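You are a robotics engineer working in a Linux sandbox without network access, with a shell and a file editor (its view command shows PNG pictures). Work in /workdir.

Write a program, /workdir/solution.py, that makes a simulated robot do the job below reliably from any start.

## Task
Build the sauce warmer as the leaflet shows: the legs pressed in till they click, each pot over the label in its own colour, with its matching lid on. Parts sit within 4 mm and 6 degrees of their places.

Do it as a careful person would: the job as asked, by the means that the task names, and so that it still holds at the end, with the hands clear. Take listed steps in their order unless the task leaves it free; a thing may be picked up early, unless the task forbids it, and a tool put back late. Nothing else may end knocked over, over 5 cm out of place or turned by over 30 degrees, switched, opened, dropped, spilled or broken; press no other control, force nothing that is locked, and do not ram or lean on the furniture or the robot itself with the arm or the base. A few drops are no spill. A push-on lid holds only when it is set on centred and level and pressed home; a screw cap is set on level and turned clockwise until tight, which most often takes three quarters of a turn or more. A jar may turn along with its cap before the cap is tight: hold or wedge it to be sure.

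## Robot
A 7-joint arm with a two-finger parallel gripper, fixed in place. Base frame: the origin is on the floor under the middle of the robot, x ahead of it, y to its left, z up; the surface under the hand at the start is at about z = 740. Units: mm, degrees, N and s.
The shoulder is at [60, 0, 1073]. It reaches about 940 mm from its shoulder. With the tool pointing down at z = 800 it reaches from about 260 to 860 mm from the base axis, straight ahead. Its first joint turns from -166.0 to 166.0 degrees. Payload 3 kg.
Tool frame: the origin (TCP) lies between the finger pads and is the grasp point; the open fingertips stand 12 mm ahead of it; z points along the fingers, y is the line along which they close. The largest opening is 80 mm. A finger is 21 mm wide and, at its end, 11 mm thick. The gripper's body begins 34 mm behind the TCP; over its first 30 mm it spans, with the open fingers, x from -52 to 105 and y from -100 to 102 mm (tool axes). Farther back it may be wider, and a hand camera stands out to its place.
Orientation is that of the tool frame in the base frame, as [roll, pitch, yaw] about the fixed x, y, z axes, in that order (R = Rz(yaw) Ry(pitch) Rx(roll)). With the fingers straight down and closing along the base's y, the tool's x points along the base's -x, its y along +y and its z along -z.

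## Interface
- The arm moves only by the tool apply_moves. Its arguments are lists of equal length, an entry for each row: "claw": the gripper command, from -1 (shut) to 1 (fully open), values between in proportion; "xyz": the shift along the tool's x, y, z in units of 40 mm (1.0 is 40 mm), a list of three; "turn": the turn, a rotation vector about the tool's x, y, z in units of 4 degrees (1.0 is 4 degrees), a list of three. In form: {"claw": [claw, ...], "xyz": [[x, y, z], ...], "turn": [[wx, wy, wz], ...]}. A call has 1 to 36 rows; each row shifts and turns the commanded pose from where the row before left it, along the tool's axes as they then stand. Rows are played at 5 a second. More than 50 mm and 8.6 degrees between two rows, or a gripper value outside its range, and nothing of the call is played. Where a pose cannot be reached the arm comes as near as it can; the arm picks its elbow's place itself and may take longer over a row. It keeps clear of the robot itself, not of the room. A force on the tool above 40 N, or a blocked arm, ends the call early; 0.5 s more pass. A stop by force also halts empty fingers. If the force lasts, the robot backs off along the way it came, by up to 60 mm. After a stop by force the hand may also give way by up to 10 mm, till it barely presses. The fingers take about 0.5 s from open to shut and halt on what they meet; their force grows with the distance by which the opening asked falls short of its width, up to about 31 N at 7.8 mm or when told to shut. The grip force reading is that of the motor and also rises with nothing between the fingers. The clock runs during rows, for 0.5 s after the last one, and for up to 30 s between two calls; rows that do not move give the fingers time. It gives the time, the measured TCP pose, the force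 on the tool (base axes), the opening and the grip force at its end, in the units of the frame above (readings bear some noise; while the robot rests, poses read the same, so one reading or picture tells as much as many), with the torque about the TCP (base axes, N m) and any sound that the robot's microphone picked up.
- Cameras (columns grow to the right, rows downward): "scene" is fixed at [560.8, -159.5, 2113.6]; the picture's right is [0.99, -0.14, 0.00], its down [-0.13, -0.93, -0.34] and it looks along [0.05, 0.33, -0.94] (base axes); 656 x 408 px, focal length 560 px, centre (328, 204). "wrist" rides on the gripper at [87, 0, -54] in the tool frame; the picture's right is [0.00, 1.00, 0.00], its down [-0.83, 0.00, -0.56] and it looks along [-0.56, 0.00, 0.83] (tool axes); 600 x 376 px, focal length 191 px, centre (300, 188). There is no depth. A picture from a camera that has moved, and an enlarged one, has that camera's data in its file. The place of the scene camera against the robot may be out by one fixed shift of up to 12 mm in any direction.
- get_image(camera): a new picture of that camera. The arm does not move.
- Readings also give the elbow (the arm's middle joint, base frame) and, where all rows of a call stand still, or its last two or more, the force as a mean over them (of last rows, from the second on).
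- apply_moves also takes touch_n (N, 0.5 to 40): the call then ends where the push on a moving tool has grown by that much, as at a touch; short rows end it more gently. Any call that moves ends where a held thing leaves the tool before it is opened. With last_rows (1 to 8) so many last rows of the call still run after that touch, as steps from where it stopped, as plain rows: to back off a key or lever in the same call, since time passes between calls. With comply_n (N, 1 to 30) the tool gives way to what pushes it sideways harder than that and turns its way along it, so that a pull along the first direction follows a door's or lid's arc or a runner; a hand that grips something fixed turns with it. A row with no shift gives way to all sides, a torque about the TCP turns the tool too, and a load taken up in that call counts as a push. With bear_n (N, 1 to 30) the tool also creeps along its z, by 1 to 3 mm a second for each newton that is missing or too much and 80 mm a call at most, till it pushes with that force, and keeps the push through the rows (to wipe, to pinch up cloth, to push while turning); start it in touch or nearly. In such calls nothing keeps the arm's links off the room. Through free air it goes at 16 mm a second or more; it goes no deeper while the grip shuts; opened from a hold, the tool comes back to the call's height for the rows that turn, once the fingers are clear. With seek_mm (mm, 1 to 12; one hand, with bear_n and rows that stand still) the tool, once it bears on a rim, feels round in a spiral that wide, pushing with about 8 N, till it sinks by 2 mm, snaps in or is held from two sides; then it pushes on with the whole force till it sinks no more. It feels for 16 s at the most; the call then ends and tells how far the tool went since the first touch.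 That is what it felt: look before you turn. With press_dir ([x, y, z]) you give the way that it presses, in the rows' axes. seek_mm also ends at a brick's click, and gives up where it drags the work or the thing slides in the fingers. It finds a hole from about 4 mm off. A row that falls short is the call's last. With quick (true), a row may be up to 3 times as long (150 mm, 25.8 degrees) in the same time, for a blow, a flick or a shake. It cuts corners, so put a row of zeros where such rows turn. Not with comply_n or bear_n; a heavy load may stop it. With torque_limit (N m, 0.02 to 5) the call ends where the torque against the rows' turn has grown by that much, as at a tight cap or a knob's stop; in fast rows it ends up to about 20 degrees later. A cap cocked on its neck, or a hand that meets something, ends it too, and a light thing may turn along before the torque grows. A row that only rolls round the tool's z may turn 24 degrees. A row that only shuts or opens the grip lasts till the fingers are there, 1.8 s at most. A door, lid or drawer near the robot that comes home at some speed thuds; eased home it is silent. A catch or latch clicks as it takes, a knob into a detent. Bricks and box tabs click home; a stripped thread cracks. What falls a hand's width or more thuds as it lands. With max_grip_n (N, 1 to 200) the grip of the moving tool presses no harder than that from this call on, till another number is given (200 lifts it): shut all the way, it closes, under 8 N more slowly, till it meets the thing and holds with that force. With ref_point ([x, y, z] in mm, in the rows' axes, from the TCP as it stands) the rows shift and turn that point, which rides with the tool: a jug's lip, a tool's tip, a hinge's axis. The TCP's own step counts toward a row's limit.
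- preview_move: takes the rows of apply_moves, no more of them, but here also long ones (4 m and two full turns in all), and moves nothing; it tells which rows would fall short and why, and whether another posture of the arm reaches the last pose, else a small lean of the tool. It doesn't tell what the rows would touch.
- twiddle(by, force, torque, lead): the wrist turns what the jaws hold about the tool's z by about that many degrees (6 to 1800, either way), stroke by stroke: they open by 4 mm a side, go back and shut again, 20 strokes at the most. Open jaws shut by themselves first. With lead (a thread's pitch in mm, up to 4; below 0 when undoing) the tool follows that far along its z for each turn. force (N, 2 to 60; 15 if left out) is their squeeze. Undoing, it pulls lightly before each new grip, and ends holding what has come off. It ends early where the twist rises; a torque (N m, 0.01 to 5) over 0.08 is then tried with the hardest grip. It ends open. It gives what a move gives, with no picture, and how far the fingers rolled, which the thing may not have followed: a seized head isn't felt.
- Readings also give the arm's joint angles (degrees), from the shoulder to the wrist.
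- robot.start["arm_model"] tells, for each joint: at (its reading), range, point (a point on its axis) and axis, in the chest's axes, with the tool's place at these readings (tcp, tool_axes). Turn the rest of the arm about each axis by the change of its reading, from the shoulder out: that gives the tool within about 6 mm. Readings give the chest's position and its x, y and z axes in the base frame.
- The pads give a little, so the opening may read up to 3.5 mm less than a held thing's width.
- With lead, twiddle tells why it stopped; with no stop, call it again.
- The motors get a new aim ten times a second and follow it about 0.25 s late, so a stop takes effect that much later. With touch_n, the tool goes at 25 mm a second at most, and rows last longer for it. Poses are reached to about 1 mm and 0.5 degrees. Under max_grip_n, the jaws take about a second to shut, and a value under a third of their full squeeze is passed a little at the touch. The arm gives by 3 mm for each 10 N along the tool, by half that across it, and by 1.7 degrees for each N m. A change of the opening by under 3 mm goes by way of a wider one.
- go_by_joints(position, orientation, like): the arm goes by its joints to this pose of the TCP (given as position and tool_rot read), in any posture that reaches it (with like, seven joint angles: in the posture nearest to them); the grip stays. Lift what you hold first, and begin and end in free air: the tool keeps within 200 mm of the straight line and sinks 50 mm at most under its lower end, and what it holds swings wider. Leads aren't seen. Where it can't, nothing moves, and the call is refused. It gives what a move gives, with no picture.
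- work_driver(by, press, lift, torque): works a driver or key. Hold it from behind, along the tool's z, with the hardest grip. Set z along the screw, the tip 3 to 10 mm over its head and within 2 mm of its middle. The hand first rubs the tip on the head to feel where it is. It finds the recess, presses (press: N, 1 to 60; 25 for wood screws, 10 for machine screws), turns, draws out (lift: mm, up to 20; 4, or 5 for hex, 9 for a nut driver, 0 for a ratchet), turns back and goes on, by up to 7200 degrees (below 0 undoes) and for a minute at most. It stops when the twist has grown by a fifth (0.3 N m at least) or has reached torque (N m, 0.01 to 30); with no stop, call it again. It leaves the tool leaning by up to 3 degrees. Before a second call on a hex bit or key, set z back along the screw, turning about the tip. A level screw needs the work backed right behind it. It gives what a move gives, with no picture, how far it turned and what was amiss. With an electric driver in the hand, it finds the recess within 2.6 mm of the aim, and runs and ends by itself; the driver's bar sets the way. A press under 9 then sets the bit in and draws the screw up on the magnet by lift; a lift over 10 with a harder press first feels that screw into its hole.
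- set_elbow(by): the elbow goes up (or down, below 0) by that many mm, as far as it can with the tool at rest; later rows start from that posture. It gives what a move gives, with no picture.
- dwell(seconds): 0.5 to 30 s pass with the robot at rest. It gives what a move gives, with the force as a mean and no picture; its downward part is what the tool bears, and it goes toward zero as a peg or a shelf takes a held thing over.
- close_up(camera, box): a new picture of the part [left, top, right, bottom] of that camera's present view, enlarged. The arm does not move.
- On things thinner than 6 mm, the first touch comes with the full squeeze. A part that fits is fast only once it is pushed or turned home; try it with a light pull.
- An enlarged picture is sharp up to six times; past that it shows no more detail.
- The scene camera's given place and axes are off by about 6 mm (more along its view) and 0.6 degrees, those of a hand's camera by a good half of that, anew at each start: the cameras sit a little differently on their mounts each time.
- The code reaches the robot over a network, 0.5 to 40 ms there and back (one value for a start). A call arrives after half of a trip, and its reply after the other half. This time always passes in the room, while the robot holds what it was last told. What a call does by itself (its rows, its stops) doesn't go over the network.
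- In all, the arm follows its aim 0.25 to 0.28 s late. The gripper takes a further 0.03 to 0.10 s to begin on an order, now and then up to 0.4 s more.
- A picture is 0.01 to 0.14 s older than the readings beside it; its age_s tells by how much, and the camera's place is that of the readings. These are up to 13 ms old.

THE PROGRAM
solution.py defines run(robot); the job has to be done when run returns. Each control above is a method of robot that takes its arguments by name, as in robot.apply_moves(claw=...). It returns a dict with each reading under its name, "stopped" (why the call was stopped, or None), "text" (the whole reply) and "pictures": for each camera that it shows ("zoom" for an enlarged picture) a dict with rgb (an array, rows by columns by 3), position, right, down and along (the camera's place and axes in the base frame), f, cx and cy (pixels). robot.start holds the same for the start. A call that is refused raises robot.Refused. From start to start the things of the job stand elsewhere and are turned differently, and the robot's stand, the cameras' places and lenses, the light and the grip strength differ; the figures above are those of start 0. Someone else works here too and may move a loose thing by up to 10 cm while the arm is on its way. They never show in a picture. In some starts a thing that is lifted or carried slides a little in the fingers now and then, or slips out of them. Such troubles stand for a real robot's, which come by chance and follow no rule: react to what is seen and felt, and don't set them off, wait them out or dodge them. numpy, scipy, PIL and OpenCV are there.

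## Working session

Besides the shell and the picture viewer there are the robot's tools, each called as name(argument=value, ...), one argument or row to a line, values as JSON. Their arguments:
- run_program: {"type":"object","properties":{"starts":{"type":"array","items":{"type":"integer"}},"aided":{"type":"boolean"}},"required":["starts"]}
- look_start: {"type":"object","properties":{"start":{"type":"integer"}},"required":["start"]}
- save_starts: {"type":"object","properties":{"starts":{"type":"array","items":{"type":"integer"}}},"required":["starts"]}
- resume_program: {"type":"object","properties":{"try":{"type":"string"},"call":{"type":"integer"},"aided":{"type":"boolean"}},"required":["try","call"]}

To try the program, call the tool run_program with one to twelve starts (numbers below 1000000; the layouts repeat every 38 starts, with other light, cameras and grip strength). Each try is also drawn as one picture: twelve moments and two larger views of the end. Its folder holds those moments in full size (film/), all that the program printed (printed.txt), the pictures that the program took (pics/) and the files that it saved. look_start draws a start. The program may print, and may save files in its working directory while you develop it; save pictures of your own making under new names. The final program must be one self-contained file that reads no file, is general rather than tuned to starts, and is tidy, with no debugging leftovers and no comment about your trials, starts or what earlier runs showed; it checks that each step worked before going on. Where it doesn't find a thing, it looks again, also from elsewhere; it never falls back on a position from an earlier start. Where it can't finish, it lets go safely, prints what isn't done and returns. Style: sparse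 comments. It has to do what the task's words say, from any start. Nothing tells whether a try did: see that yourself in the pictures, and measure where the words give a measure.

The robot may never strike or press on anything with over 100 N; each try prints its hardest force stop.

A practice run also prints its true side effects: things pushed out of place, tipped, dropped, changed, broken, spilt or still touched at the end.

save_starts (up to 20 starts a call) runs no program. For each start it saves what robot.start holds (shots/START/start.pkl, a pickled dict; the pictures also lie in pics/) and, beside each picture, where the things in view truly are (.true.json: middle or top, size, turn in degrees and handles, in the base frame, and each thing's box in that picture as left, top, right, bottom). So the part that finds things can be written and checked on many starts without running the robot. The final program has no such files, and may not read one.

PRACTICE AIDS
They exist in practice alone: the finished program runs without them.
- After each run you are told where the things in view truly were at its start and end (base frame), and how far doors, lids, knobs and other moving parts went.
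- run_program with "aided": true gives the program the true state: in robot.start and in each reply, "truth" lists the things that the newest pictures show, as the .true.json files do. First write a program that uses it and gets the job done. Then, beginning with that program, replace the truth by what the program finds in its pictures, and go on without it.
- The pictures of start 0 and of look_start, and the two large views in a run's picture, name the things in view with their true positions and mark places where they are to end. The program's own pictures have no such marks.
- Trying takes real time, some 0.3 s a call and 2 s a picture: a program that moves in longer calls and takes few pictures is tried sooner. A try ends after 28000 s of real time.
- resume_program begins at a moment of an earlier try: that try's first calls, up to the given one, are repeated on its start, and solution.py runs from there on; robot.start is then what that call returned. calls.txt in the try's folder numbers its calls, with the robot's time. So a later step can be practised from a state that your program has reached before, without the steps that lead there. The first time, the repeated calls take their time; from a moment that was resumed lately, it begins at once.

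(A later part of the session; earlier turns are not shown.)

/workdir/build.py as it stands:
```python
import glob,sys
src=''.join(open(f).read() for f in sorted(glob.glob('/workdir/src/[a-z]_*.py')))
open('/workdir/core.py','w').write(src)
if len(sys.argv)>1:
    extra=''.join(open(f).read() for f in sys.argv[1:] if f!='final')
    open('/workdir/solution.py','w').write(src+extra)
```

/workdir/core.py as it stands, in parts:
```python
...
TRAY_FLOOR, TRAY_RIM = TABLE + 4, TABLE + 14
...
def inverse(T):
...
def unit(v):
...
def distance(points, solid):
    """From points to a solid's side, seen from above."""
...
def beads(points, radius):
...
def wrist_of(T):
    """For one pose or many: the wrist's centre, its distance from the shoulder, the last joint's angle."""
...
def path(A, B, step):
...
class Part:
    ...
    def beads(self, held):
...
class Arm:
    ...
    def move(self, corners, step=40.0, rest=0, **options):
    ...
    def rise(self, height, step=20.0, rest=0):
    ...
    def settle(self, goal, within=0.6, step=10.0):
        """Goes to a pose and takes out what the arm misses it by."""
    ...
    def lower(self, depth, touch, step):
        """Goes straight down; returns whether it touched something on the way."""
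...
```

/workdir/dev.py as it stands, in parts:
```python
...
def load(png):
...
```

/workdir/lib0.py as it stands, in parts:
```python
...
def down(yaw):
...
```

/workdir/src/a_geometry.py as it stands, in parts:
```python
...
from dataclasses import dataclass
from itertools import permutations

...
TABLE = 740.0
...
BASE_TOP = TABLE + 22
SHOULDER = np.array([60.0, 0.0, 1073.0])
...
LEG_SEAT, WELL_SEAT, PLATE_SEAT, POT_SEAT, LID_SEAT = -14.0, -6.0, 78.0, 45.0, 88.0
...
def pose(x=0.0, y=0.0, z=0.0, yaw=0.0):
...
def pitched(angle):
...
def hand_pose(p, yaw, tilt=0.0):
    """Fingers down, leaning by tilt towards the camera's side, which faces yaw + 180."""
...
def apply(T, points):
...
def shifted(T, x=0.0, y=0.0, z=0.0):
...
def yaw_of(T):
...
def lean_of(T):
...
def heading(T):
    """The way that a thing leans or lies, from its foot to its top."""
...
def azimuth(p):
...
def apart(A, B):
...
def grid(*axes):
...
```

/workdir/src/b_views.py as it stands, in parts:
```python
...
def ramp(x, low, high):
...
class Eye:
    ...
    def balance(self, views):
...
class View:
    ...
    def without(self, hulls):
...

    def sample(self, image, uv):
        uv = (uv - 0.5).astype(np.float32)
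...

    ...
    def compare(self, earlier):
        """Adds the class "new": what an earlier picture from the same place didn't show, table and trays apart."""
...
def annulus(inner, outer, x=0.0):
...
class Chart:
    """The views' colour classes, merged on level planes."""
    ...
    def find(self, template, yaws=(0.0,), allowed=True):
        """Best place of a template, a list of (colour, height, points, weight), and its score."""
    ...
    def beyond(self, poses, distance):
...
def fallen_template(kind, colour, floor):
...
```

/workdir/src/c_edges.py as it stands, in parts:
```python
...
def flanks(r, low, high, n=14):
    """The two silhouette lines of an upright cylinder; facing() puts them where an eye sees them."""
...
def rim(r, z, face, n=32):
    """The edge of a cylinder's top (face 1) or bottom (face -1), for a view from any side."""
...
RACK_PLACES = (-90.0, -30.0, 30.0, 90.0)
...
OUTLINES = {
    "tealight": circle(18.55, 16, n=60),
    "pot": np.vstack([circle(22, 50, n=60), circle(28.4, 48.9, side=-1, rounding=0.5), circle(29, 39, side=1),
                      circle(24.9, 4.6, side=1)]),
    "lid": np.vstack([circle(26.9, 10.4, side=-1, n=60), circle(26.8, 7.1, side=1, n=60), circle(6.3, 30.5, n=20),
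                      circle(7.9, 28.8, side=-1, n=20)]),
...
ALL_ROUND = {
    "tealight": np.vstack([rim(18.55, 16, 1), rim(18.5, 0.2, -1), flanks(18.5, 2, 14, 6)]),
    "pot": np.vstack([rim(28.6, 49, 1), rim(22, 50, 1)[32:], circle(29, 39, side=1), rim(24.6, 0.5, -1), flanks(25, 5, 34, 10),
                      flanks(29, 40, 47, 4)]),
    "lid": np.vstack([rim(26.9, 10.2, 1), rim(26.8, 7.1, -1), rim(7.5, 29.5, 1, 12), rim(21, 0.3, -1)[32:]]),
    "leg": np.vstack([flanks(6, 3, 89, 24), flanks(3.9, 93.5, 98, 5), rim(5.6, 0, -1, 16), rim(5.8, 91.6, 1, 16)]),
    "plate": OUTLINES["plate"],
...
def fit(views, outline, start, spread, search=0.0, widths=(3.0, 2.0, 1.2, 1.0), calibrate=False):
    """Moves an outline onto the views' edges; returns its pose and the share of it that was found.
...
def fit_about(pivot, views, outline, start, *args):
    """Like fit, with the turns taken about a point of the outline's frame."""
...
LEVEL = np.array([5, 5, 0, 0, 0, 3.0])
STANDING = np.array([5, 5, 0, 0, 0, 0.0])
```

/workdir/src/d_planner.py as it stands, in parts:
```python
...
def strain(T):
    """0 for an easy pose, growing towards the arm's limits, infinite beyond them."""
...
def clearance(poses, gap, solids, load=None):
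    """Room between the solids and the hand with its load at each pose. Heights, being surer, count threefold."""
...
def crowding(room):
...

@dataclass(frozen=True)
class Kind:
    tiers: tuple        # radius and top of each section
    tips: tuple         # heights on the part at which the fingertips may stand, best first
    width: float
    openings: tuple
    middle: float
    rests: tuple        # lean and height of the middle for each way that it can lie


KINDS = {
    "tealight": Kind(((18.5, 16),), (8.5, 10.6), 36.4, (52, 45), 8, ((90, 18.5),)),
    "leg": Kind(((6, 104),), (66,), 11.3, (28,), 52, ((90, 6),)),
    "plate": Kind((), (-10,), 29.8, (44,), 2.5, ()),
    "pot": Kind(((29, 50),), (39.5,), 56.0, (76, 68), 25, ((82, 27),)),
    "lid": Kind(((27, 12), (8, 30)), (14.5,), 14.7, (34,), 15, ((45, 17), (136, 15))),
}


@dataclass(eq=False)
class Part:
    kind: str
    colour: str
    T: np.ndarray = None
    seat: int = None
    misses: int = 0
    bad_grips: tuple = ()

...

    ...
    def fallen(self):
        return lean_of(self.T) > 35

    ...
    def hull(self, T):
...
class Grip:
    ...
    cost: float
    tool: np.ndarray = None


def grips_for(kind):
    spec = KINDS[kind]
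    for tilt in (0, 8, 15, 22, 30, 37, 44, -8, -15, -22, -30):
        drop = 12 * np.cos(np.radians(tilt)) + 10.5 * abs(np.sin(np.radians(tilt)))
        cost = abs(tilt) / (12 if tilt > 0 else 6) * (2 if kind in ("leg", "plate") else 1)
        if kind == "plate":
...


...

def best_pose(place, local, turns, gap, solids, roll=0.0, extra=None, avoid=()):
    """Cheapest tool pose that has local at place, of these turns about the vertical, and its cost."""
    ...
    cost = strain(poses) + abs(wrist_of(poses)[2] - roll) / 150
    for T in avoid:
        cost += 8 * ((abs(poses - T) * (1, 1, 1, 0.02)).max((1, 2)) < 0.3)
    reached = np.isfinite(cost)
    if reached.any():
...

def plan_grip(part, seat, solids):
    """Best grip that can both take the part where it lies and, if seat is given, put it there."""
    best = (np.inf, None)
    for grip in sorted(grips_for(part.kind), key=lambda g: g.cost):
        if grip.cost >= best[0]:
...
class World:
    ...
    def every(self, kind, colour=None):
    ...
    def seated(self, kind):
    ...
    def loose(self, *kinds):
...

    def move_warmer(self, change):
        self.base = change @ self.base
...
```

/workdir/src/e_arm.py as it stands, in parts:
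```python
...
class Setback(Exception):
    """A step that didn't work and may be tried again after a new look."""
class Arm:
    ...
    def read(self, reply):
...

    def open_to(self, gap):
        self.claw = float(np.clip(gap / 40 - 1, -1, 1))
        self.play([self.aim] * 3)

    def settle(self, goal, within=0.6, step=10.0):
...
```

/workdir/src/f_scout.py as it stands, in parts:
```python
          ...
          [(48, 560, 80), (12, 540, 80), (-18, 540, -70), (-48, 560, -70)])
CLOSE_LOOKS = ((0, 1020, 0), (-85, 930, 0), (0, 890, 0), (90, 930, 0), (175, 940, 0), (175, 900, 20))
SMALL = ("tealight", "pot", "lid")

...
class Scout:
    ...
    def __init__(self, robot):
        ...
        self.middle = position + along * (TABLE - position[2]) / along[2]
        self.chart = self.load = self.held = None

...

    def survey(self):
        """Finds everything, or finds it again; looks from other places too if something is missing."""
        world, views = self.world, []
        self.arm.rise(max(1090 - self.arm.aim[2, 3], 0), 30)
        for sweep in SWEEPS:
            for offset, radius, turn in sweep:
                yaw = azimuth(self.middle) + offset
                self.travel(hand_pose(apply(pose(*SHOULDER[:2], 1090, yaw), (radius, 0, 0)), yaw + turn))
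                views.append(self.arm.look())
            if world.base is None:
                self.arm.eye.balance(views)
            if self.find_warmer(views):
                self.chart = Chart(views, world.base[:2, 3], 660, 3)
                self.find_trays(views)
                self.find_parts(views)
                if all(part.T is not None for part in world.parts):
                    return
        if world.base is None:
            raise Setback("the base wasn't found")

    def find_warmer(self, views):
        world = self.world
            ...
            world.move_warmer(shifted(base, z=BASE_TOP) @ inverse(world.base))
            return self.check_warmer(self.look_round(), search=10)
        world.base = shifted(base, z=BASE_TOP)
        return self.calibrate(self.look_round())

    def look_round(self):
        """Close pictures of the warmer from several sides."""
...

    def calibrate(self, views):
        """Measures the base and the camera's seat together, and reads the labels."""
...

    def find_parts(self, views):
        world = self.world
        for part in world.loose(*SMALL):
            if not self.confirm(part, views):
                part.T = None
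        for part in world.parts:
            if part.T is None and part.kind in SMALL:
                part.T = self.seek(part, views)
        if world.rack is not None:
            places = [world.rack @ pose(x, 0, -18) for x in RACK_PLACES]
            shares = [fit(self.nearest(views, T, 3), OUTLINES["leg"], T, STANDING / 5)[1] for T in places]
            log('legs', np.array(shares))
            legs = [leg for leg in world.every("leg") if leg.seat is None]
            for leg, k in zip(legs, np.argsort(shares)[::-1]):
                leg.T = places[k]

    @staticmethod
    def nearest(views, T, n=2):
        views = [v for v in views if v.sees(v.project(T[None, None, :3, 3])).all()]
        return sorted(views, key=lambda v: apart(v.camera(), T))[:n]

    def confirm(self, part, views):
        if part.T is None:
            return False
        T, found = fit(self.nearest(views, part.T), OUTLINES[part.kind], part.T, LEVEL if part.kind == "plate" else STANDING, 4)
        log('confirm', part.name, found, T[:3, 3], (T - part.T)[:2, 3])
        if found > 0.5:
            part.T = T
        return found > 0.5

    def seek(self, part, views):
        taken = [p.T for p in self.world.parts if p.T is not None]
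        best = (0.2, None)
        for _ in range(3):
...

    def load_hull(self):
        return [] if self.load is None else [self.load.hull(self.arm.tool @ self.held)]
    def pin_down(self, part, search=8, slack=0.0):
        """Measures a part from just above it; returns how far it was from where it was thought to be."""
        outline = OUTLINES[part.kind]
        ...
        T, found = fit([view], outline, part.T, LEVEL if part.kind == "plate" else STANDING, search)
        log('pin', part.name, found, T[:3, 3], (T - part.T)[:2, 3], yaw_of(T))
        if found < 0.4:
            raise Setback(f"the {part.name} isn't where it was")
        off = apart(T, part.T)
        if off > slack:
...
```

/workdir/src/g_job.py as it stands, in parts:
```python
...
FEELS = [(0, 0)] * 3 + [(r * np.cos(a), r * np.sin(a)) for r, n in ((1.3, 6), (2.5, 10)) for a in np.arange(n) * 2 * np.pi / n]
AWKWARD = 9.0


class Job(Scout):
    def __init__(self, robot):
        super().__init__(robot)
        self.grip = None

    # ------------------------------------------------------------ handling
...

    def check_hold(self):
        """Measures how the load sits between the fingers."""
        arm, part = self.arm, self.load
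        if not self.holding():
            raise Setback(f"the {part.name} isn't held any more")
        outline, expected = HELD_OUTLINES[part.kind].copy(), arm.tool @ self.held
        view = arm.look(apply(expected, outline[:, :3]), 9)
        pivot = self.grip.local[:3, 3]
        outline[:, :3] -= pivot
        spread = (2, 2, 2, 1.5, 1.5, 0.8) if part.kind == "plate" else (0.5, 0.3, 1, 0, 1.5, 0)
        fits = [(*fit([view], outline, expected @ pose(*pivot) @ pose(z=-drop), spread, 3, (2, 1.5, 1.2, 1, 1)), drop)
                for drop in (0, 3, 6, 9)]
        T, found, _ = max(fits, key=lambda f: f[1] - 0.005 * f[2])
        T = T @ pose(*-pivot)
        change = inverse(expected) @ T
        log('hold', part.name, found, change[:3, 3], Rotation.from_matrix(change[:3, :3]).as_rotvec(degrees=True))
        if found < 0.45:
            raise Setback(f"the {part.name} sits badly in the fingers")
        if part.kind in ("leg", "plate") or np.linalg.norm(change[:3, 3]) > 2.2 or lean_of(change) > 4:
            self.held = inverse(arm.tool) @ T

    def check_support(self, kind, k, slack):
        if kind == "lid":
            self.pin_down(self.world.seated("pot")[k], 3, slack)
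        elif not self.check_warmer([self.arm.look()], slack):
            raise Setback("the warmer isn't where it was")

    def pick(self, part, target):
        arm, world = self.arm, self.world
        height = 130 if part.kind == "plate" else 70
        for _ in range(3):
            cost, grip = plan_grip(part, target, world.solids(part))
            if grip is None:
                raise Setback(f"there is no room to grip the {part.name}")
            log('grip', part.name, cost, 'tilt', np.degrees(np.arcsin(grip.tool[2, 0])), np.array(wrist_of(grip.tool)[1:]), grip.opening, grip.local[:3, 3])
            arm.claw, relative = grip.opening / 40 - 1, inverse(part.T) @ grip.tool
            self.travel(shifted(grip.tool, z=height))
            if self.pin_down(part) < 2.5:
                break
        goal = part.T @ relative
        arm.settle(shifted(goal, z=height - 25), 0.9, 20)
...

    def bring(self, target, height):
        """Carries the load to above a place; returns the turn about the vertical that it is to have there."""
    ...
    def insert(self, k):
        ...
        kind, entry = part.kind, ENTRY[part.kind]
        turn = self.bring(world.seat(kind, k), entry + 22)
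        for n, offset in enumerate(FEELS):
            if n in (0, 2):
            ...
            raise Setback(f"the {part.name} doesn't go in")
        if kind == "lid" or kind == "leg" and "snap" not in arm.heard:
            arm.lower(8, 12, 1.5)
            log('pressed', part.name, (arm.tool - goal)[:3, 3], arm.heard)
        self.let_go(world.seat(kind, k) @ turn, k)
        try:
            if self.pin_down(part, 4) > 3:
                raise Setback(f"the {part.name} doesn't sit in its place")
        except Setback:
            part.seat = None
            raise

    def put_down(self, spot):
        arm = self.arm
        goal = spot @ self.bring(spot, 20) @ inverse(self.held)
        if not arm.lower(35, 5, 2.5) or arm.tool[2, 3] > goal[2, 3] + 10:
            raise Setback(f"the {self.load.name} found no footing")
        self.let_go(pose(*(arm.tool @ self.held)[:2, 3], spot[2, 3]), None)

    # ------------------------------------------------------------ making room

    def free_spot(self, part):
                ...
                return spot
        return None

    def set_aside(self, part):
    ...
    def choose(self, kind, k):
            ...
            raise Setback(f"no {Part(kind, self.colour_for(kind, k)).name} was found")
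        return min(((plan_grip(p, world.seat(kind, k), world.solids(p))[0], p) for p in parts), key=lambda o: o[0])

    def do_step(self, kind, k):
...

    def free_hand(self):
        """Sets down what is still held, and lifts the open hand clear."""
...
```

```bash
cd /workdir && python3 - <<'E'
f='src/b_views.py'; s=open(f).read()
s=s.replace('''    def sample(self, image, uv):''','''    def vivid(self):
        """The view with its colours raised and its shading played down."""
        view, level = copy(self), np.log(self.raw * self.eye.gain + 8)
        light = level.mean(-1, keepdims=True)
        view.raw = (np.maximum(100 + 300 * (level - light) + 40 * (light - 4.5), -200) / self.eye.gain).astype(np.float32)
        return view

    def sample(self, image, uv):''').replace("(np.maximum(100 + 300 * (level - light) + 40 * (light - 4.5), -200) / self.eye.gain)","((100 + 300 * (level - light) + 40 * (light - 4.5)) / self.eye.gain)")
open(f,'w').write(s)
f='src/c_edges.py'; s=open(f).read()
s=s.replace('''np.vstack([flanks(6, 3, 89, 24), flanks(3.9, 93.5, 98, 5), rim(5.6, 0, -1, 16), rim(5.8, 91.6, 1, 16)]),''',
'''np.vstack([flanks(6, 3, 89, 24), flanks(3.9, 93, 98, 12), flanks(2.3, 100.7, 101.3, 2), rim(5.6, 0, -1, 16),
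                      rim(5.8, 91.6, 1, 16)]),''')
s=s.replace('''STANDING = np.array([5, 5, 0, 0, 0, 0.0])
''','''STANDING = np.array([5, 5, 0, 0, 0, 0.0])
LEANING = np.array([0.8, 0.8, 0, 4, 4, 0])
''')
open(f,'w').write(s)

f='src/d_planner.py'; s=open(f).read()
a=s.index('@dataclass(frozen=True)'); b=s.index('@dataclass(eq=False)\nclass Part')
s=s[:a]+'''@dataclass(frozen=True)
class Kind:
    tiers: tuple        # radius and top of each section
    tips: tuple         # heights on the part at which the fingertips may stand, best first
    width: float
    openings: tuple
    middle: float
    rests: tuple        # lean and height of the middle for each way that it can lie
    doubt: tuple        # how loosely such a pose is known
    hinges: tuple       # for standing it up: heights of the grip at first and at last, width there, the hand's turn


KINDS = {
    "tealight": Kind(((18.5, 16),), (8.5, 10.6), 36.4, (52, 45), 8, ((90, 18.5),), (4, 4, 4, 5, 5, 0), ((9, 9, 37, 60),)),
    "leg": Kind(((6, 104),), (66,), 11.3, (28,), 52, ((90, 6), (85, 10), (95, 10), (80, 15), (100, 15)), (0.7, 3, 5, 2, 1, 0),
                ((89, 71, 12, 0), (78, 66, 12, 0))),
    "plate": Kind((), (-10,), 29.8, (44,), 2.5, (), (5, 5, 6, 4, 3, 3), ()),
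    "pot": Kind(((29, 50),), (39.5,), 56.0, (76, 68), 25, ((82, 27),), (4, 4, 4, 5, 5, 0), ((44, 43, 58, 0),)),
    "lid": Kind(((27, 12), (8, 30)), (14.5,), 14.7, (34,), 15, ((45, 17), (136, 15)), (4, 4, 4, 5, 5, 0), ((8.5, 8, 54, 60),)),
}


'''+s[b:]
s=s.replace('''    tool: np.ndarray = None

''','''    tool: np.ndarray = None
    swing: np.ndarray = None


def tip_drop(tilt):
    return 12 * np.cos(np.radians(tilt)) + 10.5 * abs(np.sin(np.radians(tilt)))

''')
s=s.replace("drop = 12 * np.cos(np.radians(tilt)) + 10.5 * abs(np.sin(np.radians(tilt)))\n        cost","drop = tip_drop(tilt)\n        cost")
s=s.replace('''    for T in avoid:
        cost += 8 * ((abs(poses - T) * (1, 1, 1, 0.02)).max((1, 2)) < 0.3)
''','''    cost += likeness(poses, avoid)
''')
s=s.replace('''def best_pose(''','''def likeness(poses, failed):
    return sum(8.0 * ((abs(poses - T) * (1, 1, 1, 0.02)).max((-1, -2)) < 0.3) for T in failed)


def best_pose(''')
s=s.replace('''def plan_grip(part, seat, solids):
    """Best grip that can both take the part where it lies and, if seat is given, put it there."""
    best = (np.inf, None)
''','''def plan_swing(part, floor, solids):
    """Best path for a hand that stands a fallen part up about the lower edge of its foot."""
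    spec, lean, best = KINDS[part.kind], lean_of(part.T), (np.inf, None)
    radius = spec.tiers[0][0]
    edge = apply(pose(*part.T[:3, 3], heading(part.T)) @ pitched(lean), (radius, 0, 0))
    for (n, (first, last, width, turn)), tilt, flip in product(enumerate(spec.hinges), (0, 15, -15, 30, -30), (0, 180)):
        swing = []
        for share in np.linspace(0, 1, 19):
            frame = pose(*edge[:2], edge[2] + share * (floor - edge[2]), heading(part.T)) @ pitched(lean * (1 - share))
            hinge = apply(frame, (-radius, 0, first + (last - first) * ramp(share, 0.65, 1)))
            pitch = tilt + turn * (0.5 - share)
            swing.append(pose(*hinge + (0, 0, tip_drop(pitch) - 5), heading(part.T)) @ pitched(pitch) @ hand_pose((0, 0, 0), flip))
        swing = np.array(swing)
        cost = 2 * n + abs(tilt) / 8 + strain(swing).max() + likeness(swing[0], part.bad_grips)
        if cost < best[0]:
            cost += crowding(min(clearance(swing[:1], width + 12, solids)[0], clearance(swing, width, solids).min()))
            best = min(best, (cost, Grip(None, width, width + 12, cost, swing[0], swing)), key=lambda o: o[0])
    return best


def plan_grip(part, seat, solids):
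    """Best grip that can both take the part where it lies and, if seat is given, put it there."""
    if part.fallen:
        return plan_swing(part, part.floor, solids)
    best = (np.inf, None)
''')
s=s.replace("def plan_swing(part, floor, solids)","def plan_swing(part, solids)").replace("plan_swing(part, part.floor, solids)","plan_swing(part, solids)").replace("share * (floor - edge[2])","share * (part.floor - edge[2])")
s=s.replace('''    misses: int = 0
''','''    floor: float = TABLE
    misses: int = 0
''')
s=s.replace("return lean_of(self.T) > 35","return lean_of(self.T) > 50")
open(f,'w').write(s)
f='src/a_geometry.py'; s=open(f).read()
s=s.replace("import permutations","import permutations, product")
open(f,'w').write(s)

f='src/e_arm.py'; s=open(f).read()
s=s.replace('''    def open_to(self, gap):
        self.claw = float(np.clip(gap / 40 - 1, -1, 1))
        self.play([self.aim] * 3)
''','''    def open_to(self, gap, force=200):
        self.claw = float(np.clip(gap / 40 - 1, -1, 1))
        self.play([self.aim] * (3 if force > 30 else 7), max_grip_n=force)
''')
open(f,'w').write(s)

f='src/f_scout.py'; s=open(f).read()
s=s.replace('''CLOSE_LOOKS = ((0, 1020, 0), (-85, 930, 0), (0, 890, 0), (90, 930, 0), (175, 940, 0), (175, 900, 20))
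''','''WARMER_LOOKS = ((0, 258, 0), (-85, 168, 0), (0, 128, 0), (90, 168, 0), (175, 178, 0), (175, 138, 20))
PART_LOOKS = ((-75, 125, 0), (0, 125, 0), (75, 125, 0))
''')
s=s.replace("self.chart = self.load = self.held = None","self.chart = self.first_views = self.load = self.held = self.bound_for = None")
a=s.index('    def survey(self):'); b=s.index('    def find_warmer')
s=s[:a]+'''    def survey(self):
        """Finds everything, or finds it again; looks from other places too if something is missing."""
        world, views = self.world, []
        for sweep in SWEEPS:
            for offset, radius, turn in sweep:
                yaw = azimuth(self.middle) + offset
                self.travel(hand_pose(apply(pose(*SHOULDER[:2], 1090, yaw), (radius, 0, 0)), yaw + turn))
                views.append(self.arm.look())
            if self.first_views is None:
                self.first_views = list(views)
                self.arm.eye.balance(views)
            if self.find_warmer(views):
                self.chart = Chart(list(views), world.base[:2, 3], 660, 3)
                self.find_trays(views)
                self.find_parts(views)
                if all(part.T is not None for part in world.parts):
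                    return
        if world.base is None:
            raise Setback("the base wasn't found")

'''+s[b:]
s=s.replace("self.check_warmer(self.look_round(), search=10)","self.check_warmer(self.look_round_warmer(), search=10)").replace("self.calibrate(self.look_round())","self.calibrate(self.look_round_warmer())")
a=s.index('    def look_round(self):'); b=s.index('    def calibrate')
s=s[:a]+'''    def look_round(self, place, looks, points, margin):
        """Close pictures of a place from several sides."""
        views, facing, solids = [], azimuth(place[:3, 3]), self.world.solids()
        for turn, height, tilt in looks:
            for lift, pull in sorted(grid(*[(0, 30, 60, 100, 150)] * 2), key=sum):
                T = hand_pose(apply(pose(*place[:3, 3], facing), (-pull, 0, height + lift)), facing + turn, tilt)
                if strain(T) < 3 and clearance(T[None], 80, solids)[0] > 25:
                    self.travel(T)
                    views.append(self.arm.look(apply(place, points), margin))
                    break
        return views

    def look_round_warmer(self):
        return self.look_round(self.world.base, WARMER_LOOKS, grid((-145, 145), (-64, 64), (0,)), 8)

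'''+s[b:]
a=s.index('    def find_parts'); b=s.index('    @staticmethod')
s=s[:a]+'''    def find_parts(self, views):
        world = self.world
        open_pots = [pot for k, pot in world.seated("pot").items() if k not in world.seated("lid")]
        for part in world.loose(*SMALL) + open_pots:
            if part.fallen or not self.confirm(part, views):
                part.T = part.seat = None
        for part in world.lost(*SMALL):
            if part.misses < 2:
                part.T = self.seek(part, views)
        spare = self.find_legs(views)
        for part in world.lost(*KINDS):
            self.hunt(part, views)
        if len(views) > len(SWEEPS[0]):
            for part in world.lost(*SMALL):
                part.T = self.seek(part, views)
            for leg, T in zip(world.lost("leg"), spare):
                leg.T = T

    def find_legs(self, views):
        """Finds the legs that stand in the rack; returns its other places, the likeliest first."""
        world = self.world
        if world.rack is None:
            return []
        places = [world.rack @ pose(x, 0, -18) for x in RACK_PLACES]
        log('legs', np.array([[fit(self.nearest(views, T, 3), OUTLINES["leg"], T, *a)[1] for T in places] for a in ((STANDING / 5,), (LEANING, 1.5))]).ravel())
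        fits = sorted((max(fit(self.nearest(views, T, 3), OUTLINES["leg"], T, *how)[1] for how in ((STANDING / 5,), (LEANING, 1.5))), k)
                      for k, T in enumerate(places))
        for leg in world.every("leg"):
            if leg.seat is None:
                leg.T = places[fits.pop()[1]] if fits[-1][0] > 0.55 else None
        return [places[k] for _, k in fits[::-1]]

'''+s[b:]
s=s.replace('''    def load_hull(self):''','''    def suspects(self, part, views):
        """The likeliest places for a part that has fallen, by colour and by what has changed."""
        world, places = self.world, []
        for view, earlier in zip(views, self.first_views):
            view.compare(earlier)
        hulls = [p.hull(p.T) for p in world.parts if p.T is not None and p.kind != "plate"]
        chart = Chart([v.without(hulls) for v in views[:len(self.first_views)]], world.base[:2, 3], 660, 3)
        levels = [TABLE + 2, BASE_TOP] + [BASE_TOP + PLATE_SEAT + 5] * (len(world.seated("leg")) == 4)
        yaws = (0.0,) if part.kind in SMALL else np.arange(0, 180, 8)
        for _ in range(3):
            finds = [(*chart.find(fallen_template(part.kind, part.colour, z), yaws, chart.beyond(places, 55)), z) for z in levels]
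            T, score, z = max(finds, key=lambda f: f[1])
            log('suspect', part.name, score, T[:2, 3], z)
            if score > 0.35 and all(apart(T, P) > 25 for P in places):
                yield shifted(T, z=z)
            places.append(T)
        if self.bound_for is not None and self.bound_for[0] is part:
            yield self.bound_for[1]

    def hunt(self, part, views):
        """Looks closely at each likely place for the part, which may be standing, leaning or lying."""
        spec = KINDS[part.kind]
        rests = [(0, spec.middle, 0)] + [(lean, height, yaw) for lean, height in spec.rests
                                         for yaw in range(0, 360, 24 if part.kind in SMALL else 180)]
        for place in self.suspects(part, views):
            close = [v.vivid() for v in self.look_round(place, PART_LOOKS, [(0, 0, 20)], 150 if part.kind == "plate" else 65)]

            def fitted(T, search):
                return fit_about((0, 0, spec.middle), close, ALL_ROUND[part.kind], T, np.array(spec.doubt), search)

            floor, level = self.world.floor(place), place[2, 3]
            fits = [fitted(pose(*place[:2, 3], z + height, yaw_of(place) + yaw) @ pitched(lean) @ pose(z=-spec.middle), 13)
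                    for z in [floor] + [level] * int(abs(level - floor) > 5) for lean, height, yaw in rests]
            T, found = max((fitted(T, 4) for T, _ in sorted(fits, key=lambda f: -f[1])[:3]), key=lambda f: f[1])
            log('hunt', part.name, found, apply(T, (0, 0, spec.middle)), lean_of(T), heading(T))
            if found > 0.5:
                part.T, part.floor = T, self.world.floor(T)
                return

    def load_hull(self):''')
s=s.replace('''        log('pin', part.name''','''        if part.kind == "leg" and found < 0.6:
            T, found = max((T, found), fit([view], outline, part.T, LEANING, 1.5), key=lambda f: f[1])
        log('pin', part.name''')
open(f,'w').write(s)
f='src/d_planner.py'; s=open(f).read()
s=s.replace('''    def move_warmer(''','''    def lost(self, *kinds):
        return [p for p in self.parts if p.kind in kinds and p.T is None]

    def move_warmer(''')
open(f,'w').write(s)
E
```

```text
(no output)
```

```bash
cd /workdir && python3 - <<'E'
f='src/g_job.py'; s=open(f).read()
s=s.replace('''AWKWARD = 9.0
''','''SLIDES = [(drop, 0) for drop in (0, 3, 6, 9, 12, -4)] + [(0, pitch) for pitch in (-12, -6, 6, 12)]
AWKWARD = 9.0
''')
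s=s.replace("        self.grip = None\n","        self.grip = self.subject = None\n")
a=s.index('    def check_hold'); b=s.index('    def bring')
s=s[:a]+'''    def check_hold(self):
        """Measures how the load sits between the fingers."""
        arm, part = self.arm, self.load
        if not self.holding():
            raise Setback(f"the {part.name} isn't held any more")
        outline, expected = HELD_OUTLINES[part.kind], arm.tool @ self.held
        view = arm.look(apply(expected, outline[:, :3]), 12)
        pivot = inverse(self.held)[:3, 3]
        spread = np.array((2, 2, 2, 1.5, 1.5, 0.8) if part.kind == "plate" else (0.5, 0.3, 1, 0, 1.5, 0))
        fits = [(*fit_about(pivot, [view], outline, shifted(arm.tool @ pitched(pitch) @ self.held, z=-drop), spread, 3, (2, 1.5, 1.2, 1, 1)),
                 0.005 * abs(drop) + 0.008 * abs(pitch)) for drop, pitch in SLIDES]
        T, found, _ = max(fits, key=lambda f: f[1] - f[2])
        change = inverse(expected) @ T
        log('hold', part.name, found, change[:3, 3], Rotation.from_matrix(change[:3, :3]).as_rotvec(degrees=True))
        if found < 0.45:
            if part.misses < 2:
                raise Setback(f"the {part.name} sits badly in the fingers")
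        elif part.kind in ("leg", "plate") or np.linalg.norm(change[:3, 3]) > 2.2 or lean_of(change) > 4:
            self.held = inverse(arm.tool) @ T

    def check_support(self, kind, k, slack):
        """Measures what the load is to be set on."""
        if kind == "lid":
            seen = self.pin_down(self.world.seated("pot")[k], 3, slack) is not None
        else:
            seen = self.check_warmer([self.arm.look()], slack)
        if not seen and self.load.misses < 2:
            raise Setback(f"the place for the {self.load.name} isn't where it was")

    def locate(self, part, search):
        off = self.pin_down(part, search)
        if off is None:
            raise Setback(f"the {part.name} isn't where it was")
        return off

    def reach_for(self, part, target, height):
        """Plans a grip and goes to above it."""
        cost, grip = plan_grip(part, target, self.world.solids(part))
        if grip is None:
            raise Setback(f"there is no room to grip the {part.name}")
        log('grip', part.name, cost, 'tilt', np.degrees(np.arcsin(grip.tool[2, 0])), np.array(wrist_of(grip.tool)[1:]), grip.opening)
        self.arm.claw, self.grip = grip.opening / 40 - 1, grip
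        self.travel(shifted(grip.tool, z=height))
        return grip

    def descend(self, part, goal, height, leeway):
        """Lowers the open fingers round a part, by touch; they may end up to leeway short."""
        arm = self.arm
        part.bad_grips += (goal,)
        arm.settle(shifted(goal, z=height), 0.9, 20)
        if arm.lower(arm.aim[2, 3] - goal[2, 3], 5, 5):
            if arm.tool[2, 3] > goal[2, 3] + leeway:
                raise Setback(f"the fingers met something above the {part.name}")
            arm.rise(0.8)
        part.bad_grips = part.bad_grips[:-1]

    def pick(self, part, target):
        arm, self.subject = self.arm, part
        if part.fallen:
            self.stand_up(part)
            if self.load is not None:
                return
        height = 130 if part.kind == "plate" else 70
        for _ in range(3):
            grip = self.reach_for(part, target, height)
            relative = inverse(part.T) @ grip.tool
            if self.locate(part, 8) < 2.5:
                break
        self.descend(part, part.T @ relative, height - 25, 11 if part.kind == "plate" else 1.5)
        if self.locate(part, 4) > 3.5:
            raise Setback(f"the {part.name} has moved")
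        arm.open_to(0)
        log('at grip', (inverse(part.T @ relative) @ arm.tool)[:3, 3], 'gap', arm.gap)
        held = inverse(arm.tool) @ part.T
        if part.kind != "plate":
            held[:3, :3] = inverse(grip.local)[:3, :3]
        held[1, 3] = inverse(grip.local)[1, 3]
        self.lift(part, held)

    def lift(self, part, held):
        self.load, self.held = part, held
        if not self.holding():
            part.bad_grips += (self.grip.tool,)
            raise Setback(f"the {part.name} wasn't gripped")
        way = (self.arm.tool @ held)[:3, 2] if part.kind == "leg" else np.array([0, 0, 1])
        self.arm.move([shifted(self.arm.aim, *35 * way)], 12, 1)

    def stand_up(self, part):
        """Swings a fallen part upright in a grip so light that it acts as a hinge. A leg stays in the hand."""
        arm = self.arm
        grip = self.reach_for(part, None, 70)
        self.descend(part, grip.tool, 40, 2.5)
        arm.open_to(0, force=1)
        log('hinge', (inverse(grip.tool) @ arm.tool)[:3, 3], 'gap', arm.gap)
        if abs(arm.gap - grip.width) > 3 or arm.play(list(grip.swing[1:]) + [grip.swing[-1]] * 2):
            part.bad_grips += (grip.tool,)
            raise Setback(f"the {part.name} couldn't be stood up")
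        T = pose(*arm.tool[:2, 3], part.floor, np.degrees(np.arctan2(-arm.tool[0, 1], arm.tool[1, 1])))
        log('swung', arm.tool[:3, 3], 'gap', arm.gap)
        if part.kind == "leg":
            arm.open_to(0)
            part.T = None
            self.lift(part, inverse(arm.tool) @ T)
            self.check_hold()
        else:
            self.load = part
            self.let_go(T, None)

'''+s[b:]
s=s.replace('''        turn = self.bring(world.seat(kind, k), entry + 22)
''','''        self.bound_for = part, world.seat(kind, k)
        turn = self.bring(world.seat(kind, k), entry + 22)
''')
a=s.index('        if kind == "lid" or kind == "leg" and "snap"'); b=s.index('    # ------------------------------------------------------------ making room')
s=s[:a]+'''        if kind == "lid" or kind == "leg" and "snap" not in arm.heard:
            arm.lower(8, 12, 1.5)
            log('pressed', part.name, (arm.tool - goal)[:3, 3], arm.heard)
        self.let_go(world.seat(kind, k) @ turn, None)
        if self.locate(part, 4) > 3:
            raise Setback(f"the {part.name} doesn't sit in its place")
        part.seat = k

    def put_down(self, spot):
        """Sets the load on a bare place, or a leg into the rack."""
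        arm = self.arm
        goal = spot @ self.bring(spot, 28) @ inverse(self.held)
        for offset in FEELS[2:] if self.load.kind == "leg" else FEELS[:1]:
            arm.settle(shifted(goal, *offset, 22))
            if arm.lower(34, 5, 2.5) and arm.tool[2, 3] < goal[2, 3] + 13:
                return self.let_go(spot @ pose(*(inverse(spot) @ arm.tool @ self.held)[:2, 3]), None)
            arm.rise(8)
        raise Setback(f"the {self.load.name} found no footing")

'''+s[b:]
s=s.replace('''        return min(((plan_grip(p, world.seat(kind, k), world.solids(p))[0], p) for p in parts), key=lambda o: o[0])
''','''        options = [(plan_grip(p, world.seat(kind, k), world.solids(p))[0], p) for p in parts]
        astray = [(cost, p) for cost, p in options if cost < AWKWARD and (p.fallen or world.floor(p.T) > TRAY_FLOOR)]
        return min(astray or options, key=lambda o: o[0])
''')
a=s.index('    def free_hand')
s=s[:a]+'''    def inspect(self):
        """Checks the finished warmer from several sides."""
        world = self.world
        views = self.look_round(world.seat("lid", 1), PART_LOOKS, grid((-135, 135), (-45, 45), (0,)), 12)
        if not self.check_warmer(views):
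            raise Setback("the warmer isn't where it was")
        for k, lid in world.seated("lid").items():
            seat = world.seat("lid", k, measured=False)
            T, found = fit_about((0, 0, 10), views, OUTLINES["lid"], seat, np.array([3, 3, 1.5, 2, 2, 0]), 4)
            log('inspect', lid.name, found, (T - seat)[:3, 3], lean_of(T))
            if found < 0.35 or np.linalg.norm((T - seat)[:3, 3]) > 4 or lean_of(T) > 6:
                self.subject, self.bound_for, lid.seat = lid, (lid, seat), None
                raise Setback(f"the {lid.name} doesn't sit in its place")

    # ------------------------------------------------------------ getting over setbacks

    def resting_place(self, part):
        if part.kind in SMALL:
            spot = self.free_spot(part)
            return part.T if spot is None else spot
        if part.T is not None:
            return part.T
        places = [self.world.rack @ pose(x, 0, -18) for x in RACK_PLACES]
        return max(places, key=lambda T: min((apart(T, leg.T) for leg in self.world.loose("leg")), default=0))

    def free_hand(self):
        """Sets down what is still held, and lifts the open hand clear."""
        arm = self.arm
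        arm.play([arm.aim])
        if self.holding():
            try:
                arm.rise(40, 12)
                self.put_down(self.resting_place(self.load))
            except Setback:
                arm.lower(250, 5, 5)
        self.load = None
        if self.grip is not None:
            arm.open_to(max(self.grip.opening, arm.gap))
        arm.play(path(arm.aim, shifted(arm.aim, z=max(950 - arm.aim[2, 3], 20)), 18))
        arm.claw = 1.0

    def build(self):
        for _ in range(10):
            try:
                self.survey()
                while self.remaining():
                    self.do_step(*self.remaining()[0])
                self.inspect()
                return True
            except Setback as setback:
                print("Setback:", setback)
                log("SETBACK", setback)
                self.free_hand()
                part, self.subject = self.subject, None
                if part is not None and part.seat is None:
                    part.T, part.misses = None, part.misses + 1
        return False


def run(robot):
    job = Job(robot)
    if job.build():
        print("Done.")
    else:
        missing = [f"{Part(kind, job.colour_for(kind, k)).name} {k + 1}" for kind, k in job.remaining()]
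        print("Not done:", ", ".join(missing) or "the last check")
'''
open(f,'w').write(s)
f='src/f_scout.py'; s=open(f).read()
s=s.replace('''returns how far it was from where it was thought to be."""''','''returns how far it was from where it was thought to be, or None."""''')
s=s.replace('''            raise Setback(f"the {part.name} isn't where it was")
''','''            return None
''')
open(f,'w').write(s)
E
cat > x_drop.py <<'E'

# drops chosen parts on purpose, to practise the recovery
_bring=Job.bring
def _bring2(j,target,height):
    p=j.load; w=j.world; a=j.arm
    if not hasattr(j,'rng'): j.rng=np.random.default_rng(int(abs(w.base[0,3])*1000)); j.todo=list(DROPS)
    rng=j.rng; kind=p.kind
    if kind in j.todo and rng.uniform()<(1 if len([1 for k in j.remaining() if k[0]==kind])<=j.todo.count(kind) else .5) and p.T is not None and j.bound_for and j.bound_for[0] is p:
        S=w.solids(p)
        for _ in range(600):
            u=rng.uniform(0.1,.9); xy=p.T[:3,3]*(1-u)+target[:3,3]*u+rng.normal(0,40+_/8,3)
            spot=pose(*xy[:2],900); spot[2,3]=w.floor(spot)
            tilt={'leg':rng.uniform(8,20),'lid':rng.uniform(85,100),'plate':0}.get(kind,rng.uniform(60,72))
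            T=spot@pose(0,0,{'leg':10,'lid':75,'plate':40}.get(kind,34),rng.uniform(0,360))@pitched(tilt)@inverse(j.held)
            room=min([distance(spot[:3,3],s) for s in S if s[6]>spot[2,3]+1])
            ok=j.chart.score([("wood+green+slate+pale",TABLE,annulus(0,110),1.0)],*xy[:2],0)
            z=T[:3,2]; c,st,_=wrist_of(T)
            if room>(25 if kind!='plate' else 0) and ok>.85 and strain(T)<1 and st<670 and clearance(T[None],70,S,p.beads(j.held))[0]>8 and (kind in('leg','plate') or abs(z@unit(np.cross((0,0,1),c-SHOULDER)))>.6*np.hypot(*z[:2]) and T[2,0]>0): break
        else: log('no spot',kind); return _bring(j,target,height)
        j.todo.remove(kind)
        j.travel(shifted(T,z=60)); a.move([T],10,2); a.open_to(j.grip.width+22); a.rise(60,20,3); a.open_to(0); log('LAID',p.name,spot[:3,3])
        raise Setback('dropped on purpose')
    return _bring(j,target,height)
Job.bring=_bring2
DROPS=['leg','leg']; STEPS=STEPS[:7]; Job.inspect=lambda j:None
E
python3 build.py devlog.py x_drop.py; python3 -c "import solution"; rm -f log.txt; python3 t_dry.py 20 24
```

```text
20 - tealight:7.5 t22 c4 r447 | black pot:4.3 t22 c30 r834 2s
24 L black pot:6.0 t44 c17 r882 | [black pot aside 397] | red lid:3.6 t30 c16 r843 1s
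```

```bash
cd /workdir; ls; wc -l src/*.py solution.py devlog.py x_drop.py
```

```text
build.py
calls.py
core.py
dev.py
devlog.py
devv.py
drawlay.py
lay.py
lib0.py
mont.py
moved.py
pics
probe.py
runs
shots
solution.py
src
start0
t_arm.py
t_arm2.py
t_arm3.py
t_bp.py
t_cal.py
t_cal2.py
t_cal3.py
t_col.py
t_det.py
t_det2.py
t_dry.py
t_fall.py
t_fall2.py
t_fall3.py
t_fall4.py
t_geo.py
t_geom.py
t_geom2.py
t_hand.py
t_hold.py
t_leg.py
t_lie.py
t_path.py
t_plan.py
t_route.py
t_show.py
t_why.py
tmp
x_drop.py
x_lay.py
x_piv.py
x_resume.py
x_scat.py
x_see.py
    93 src/a_geometry.py
   237 src/b_views.py
   194 src/c_edges.py
   369 src/d_planner.py
    78 src/e_arm.py
   253 src/f_scout.py
   327 src/g_job.py
  1636 solution.py
    60 devlog.py
    25 x_drop.py
  3272 total
PIVOT WORKS (x_piv.py, run 025): vertical hand, TCP at s=90..94 from foot, z=floor+13.3, max_grip_n=1 (6 rows), arc radius s-4 about foot, ends 6-8deg from upright; then max_grip_n=200. Leg 0.75N. Leg tray is loose (can be dragged). Fit on wood only 0.47-0.59, z biased.
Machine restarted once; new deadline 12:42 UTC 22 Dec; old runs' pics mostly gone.
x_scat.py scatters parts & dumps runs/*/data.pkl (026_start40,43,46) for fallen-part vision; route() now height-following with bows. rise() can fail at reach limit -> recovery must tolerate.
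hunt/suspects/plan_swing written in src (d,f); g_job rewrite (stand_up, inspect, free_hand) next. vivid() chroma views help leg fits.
```

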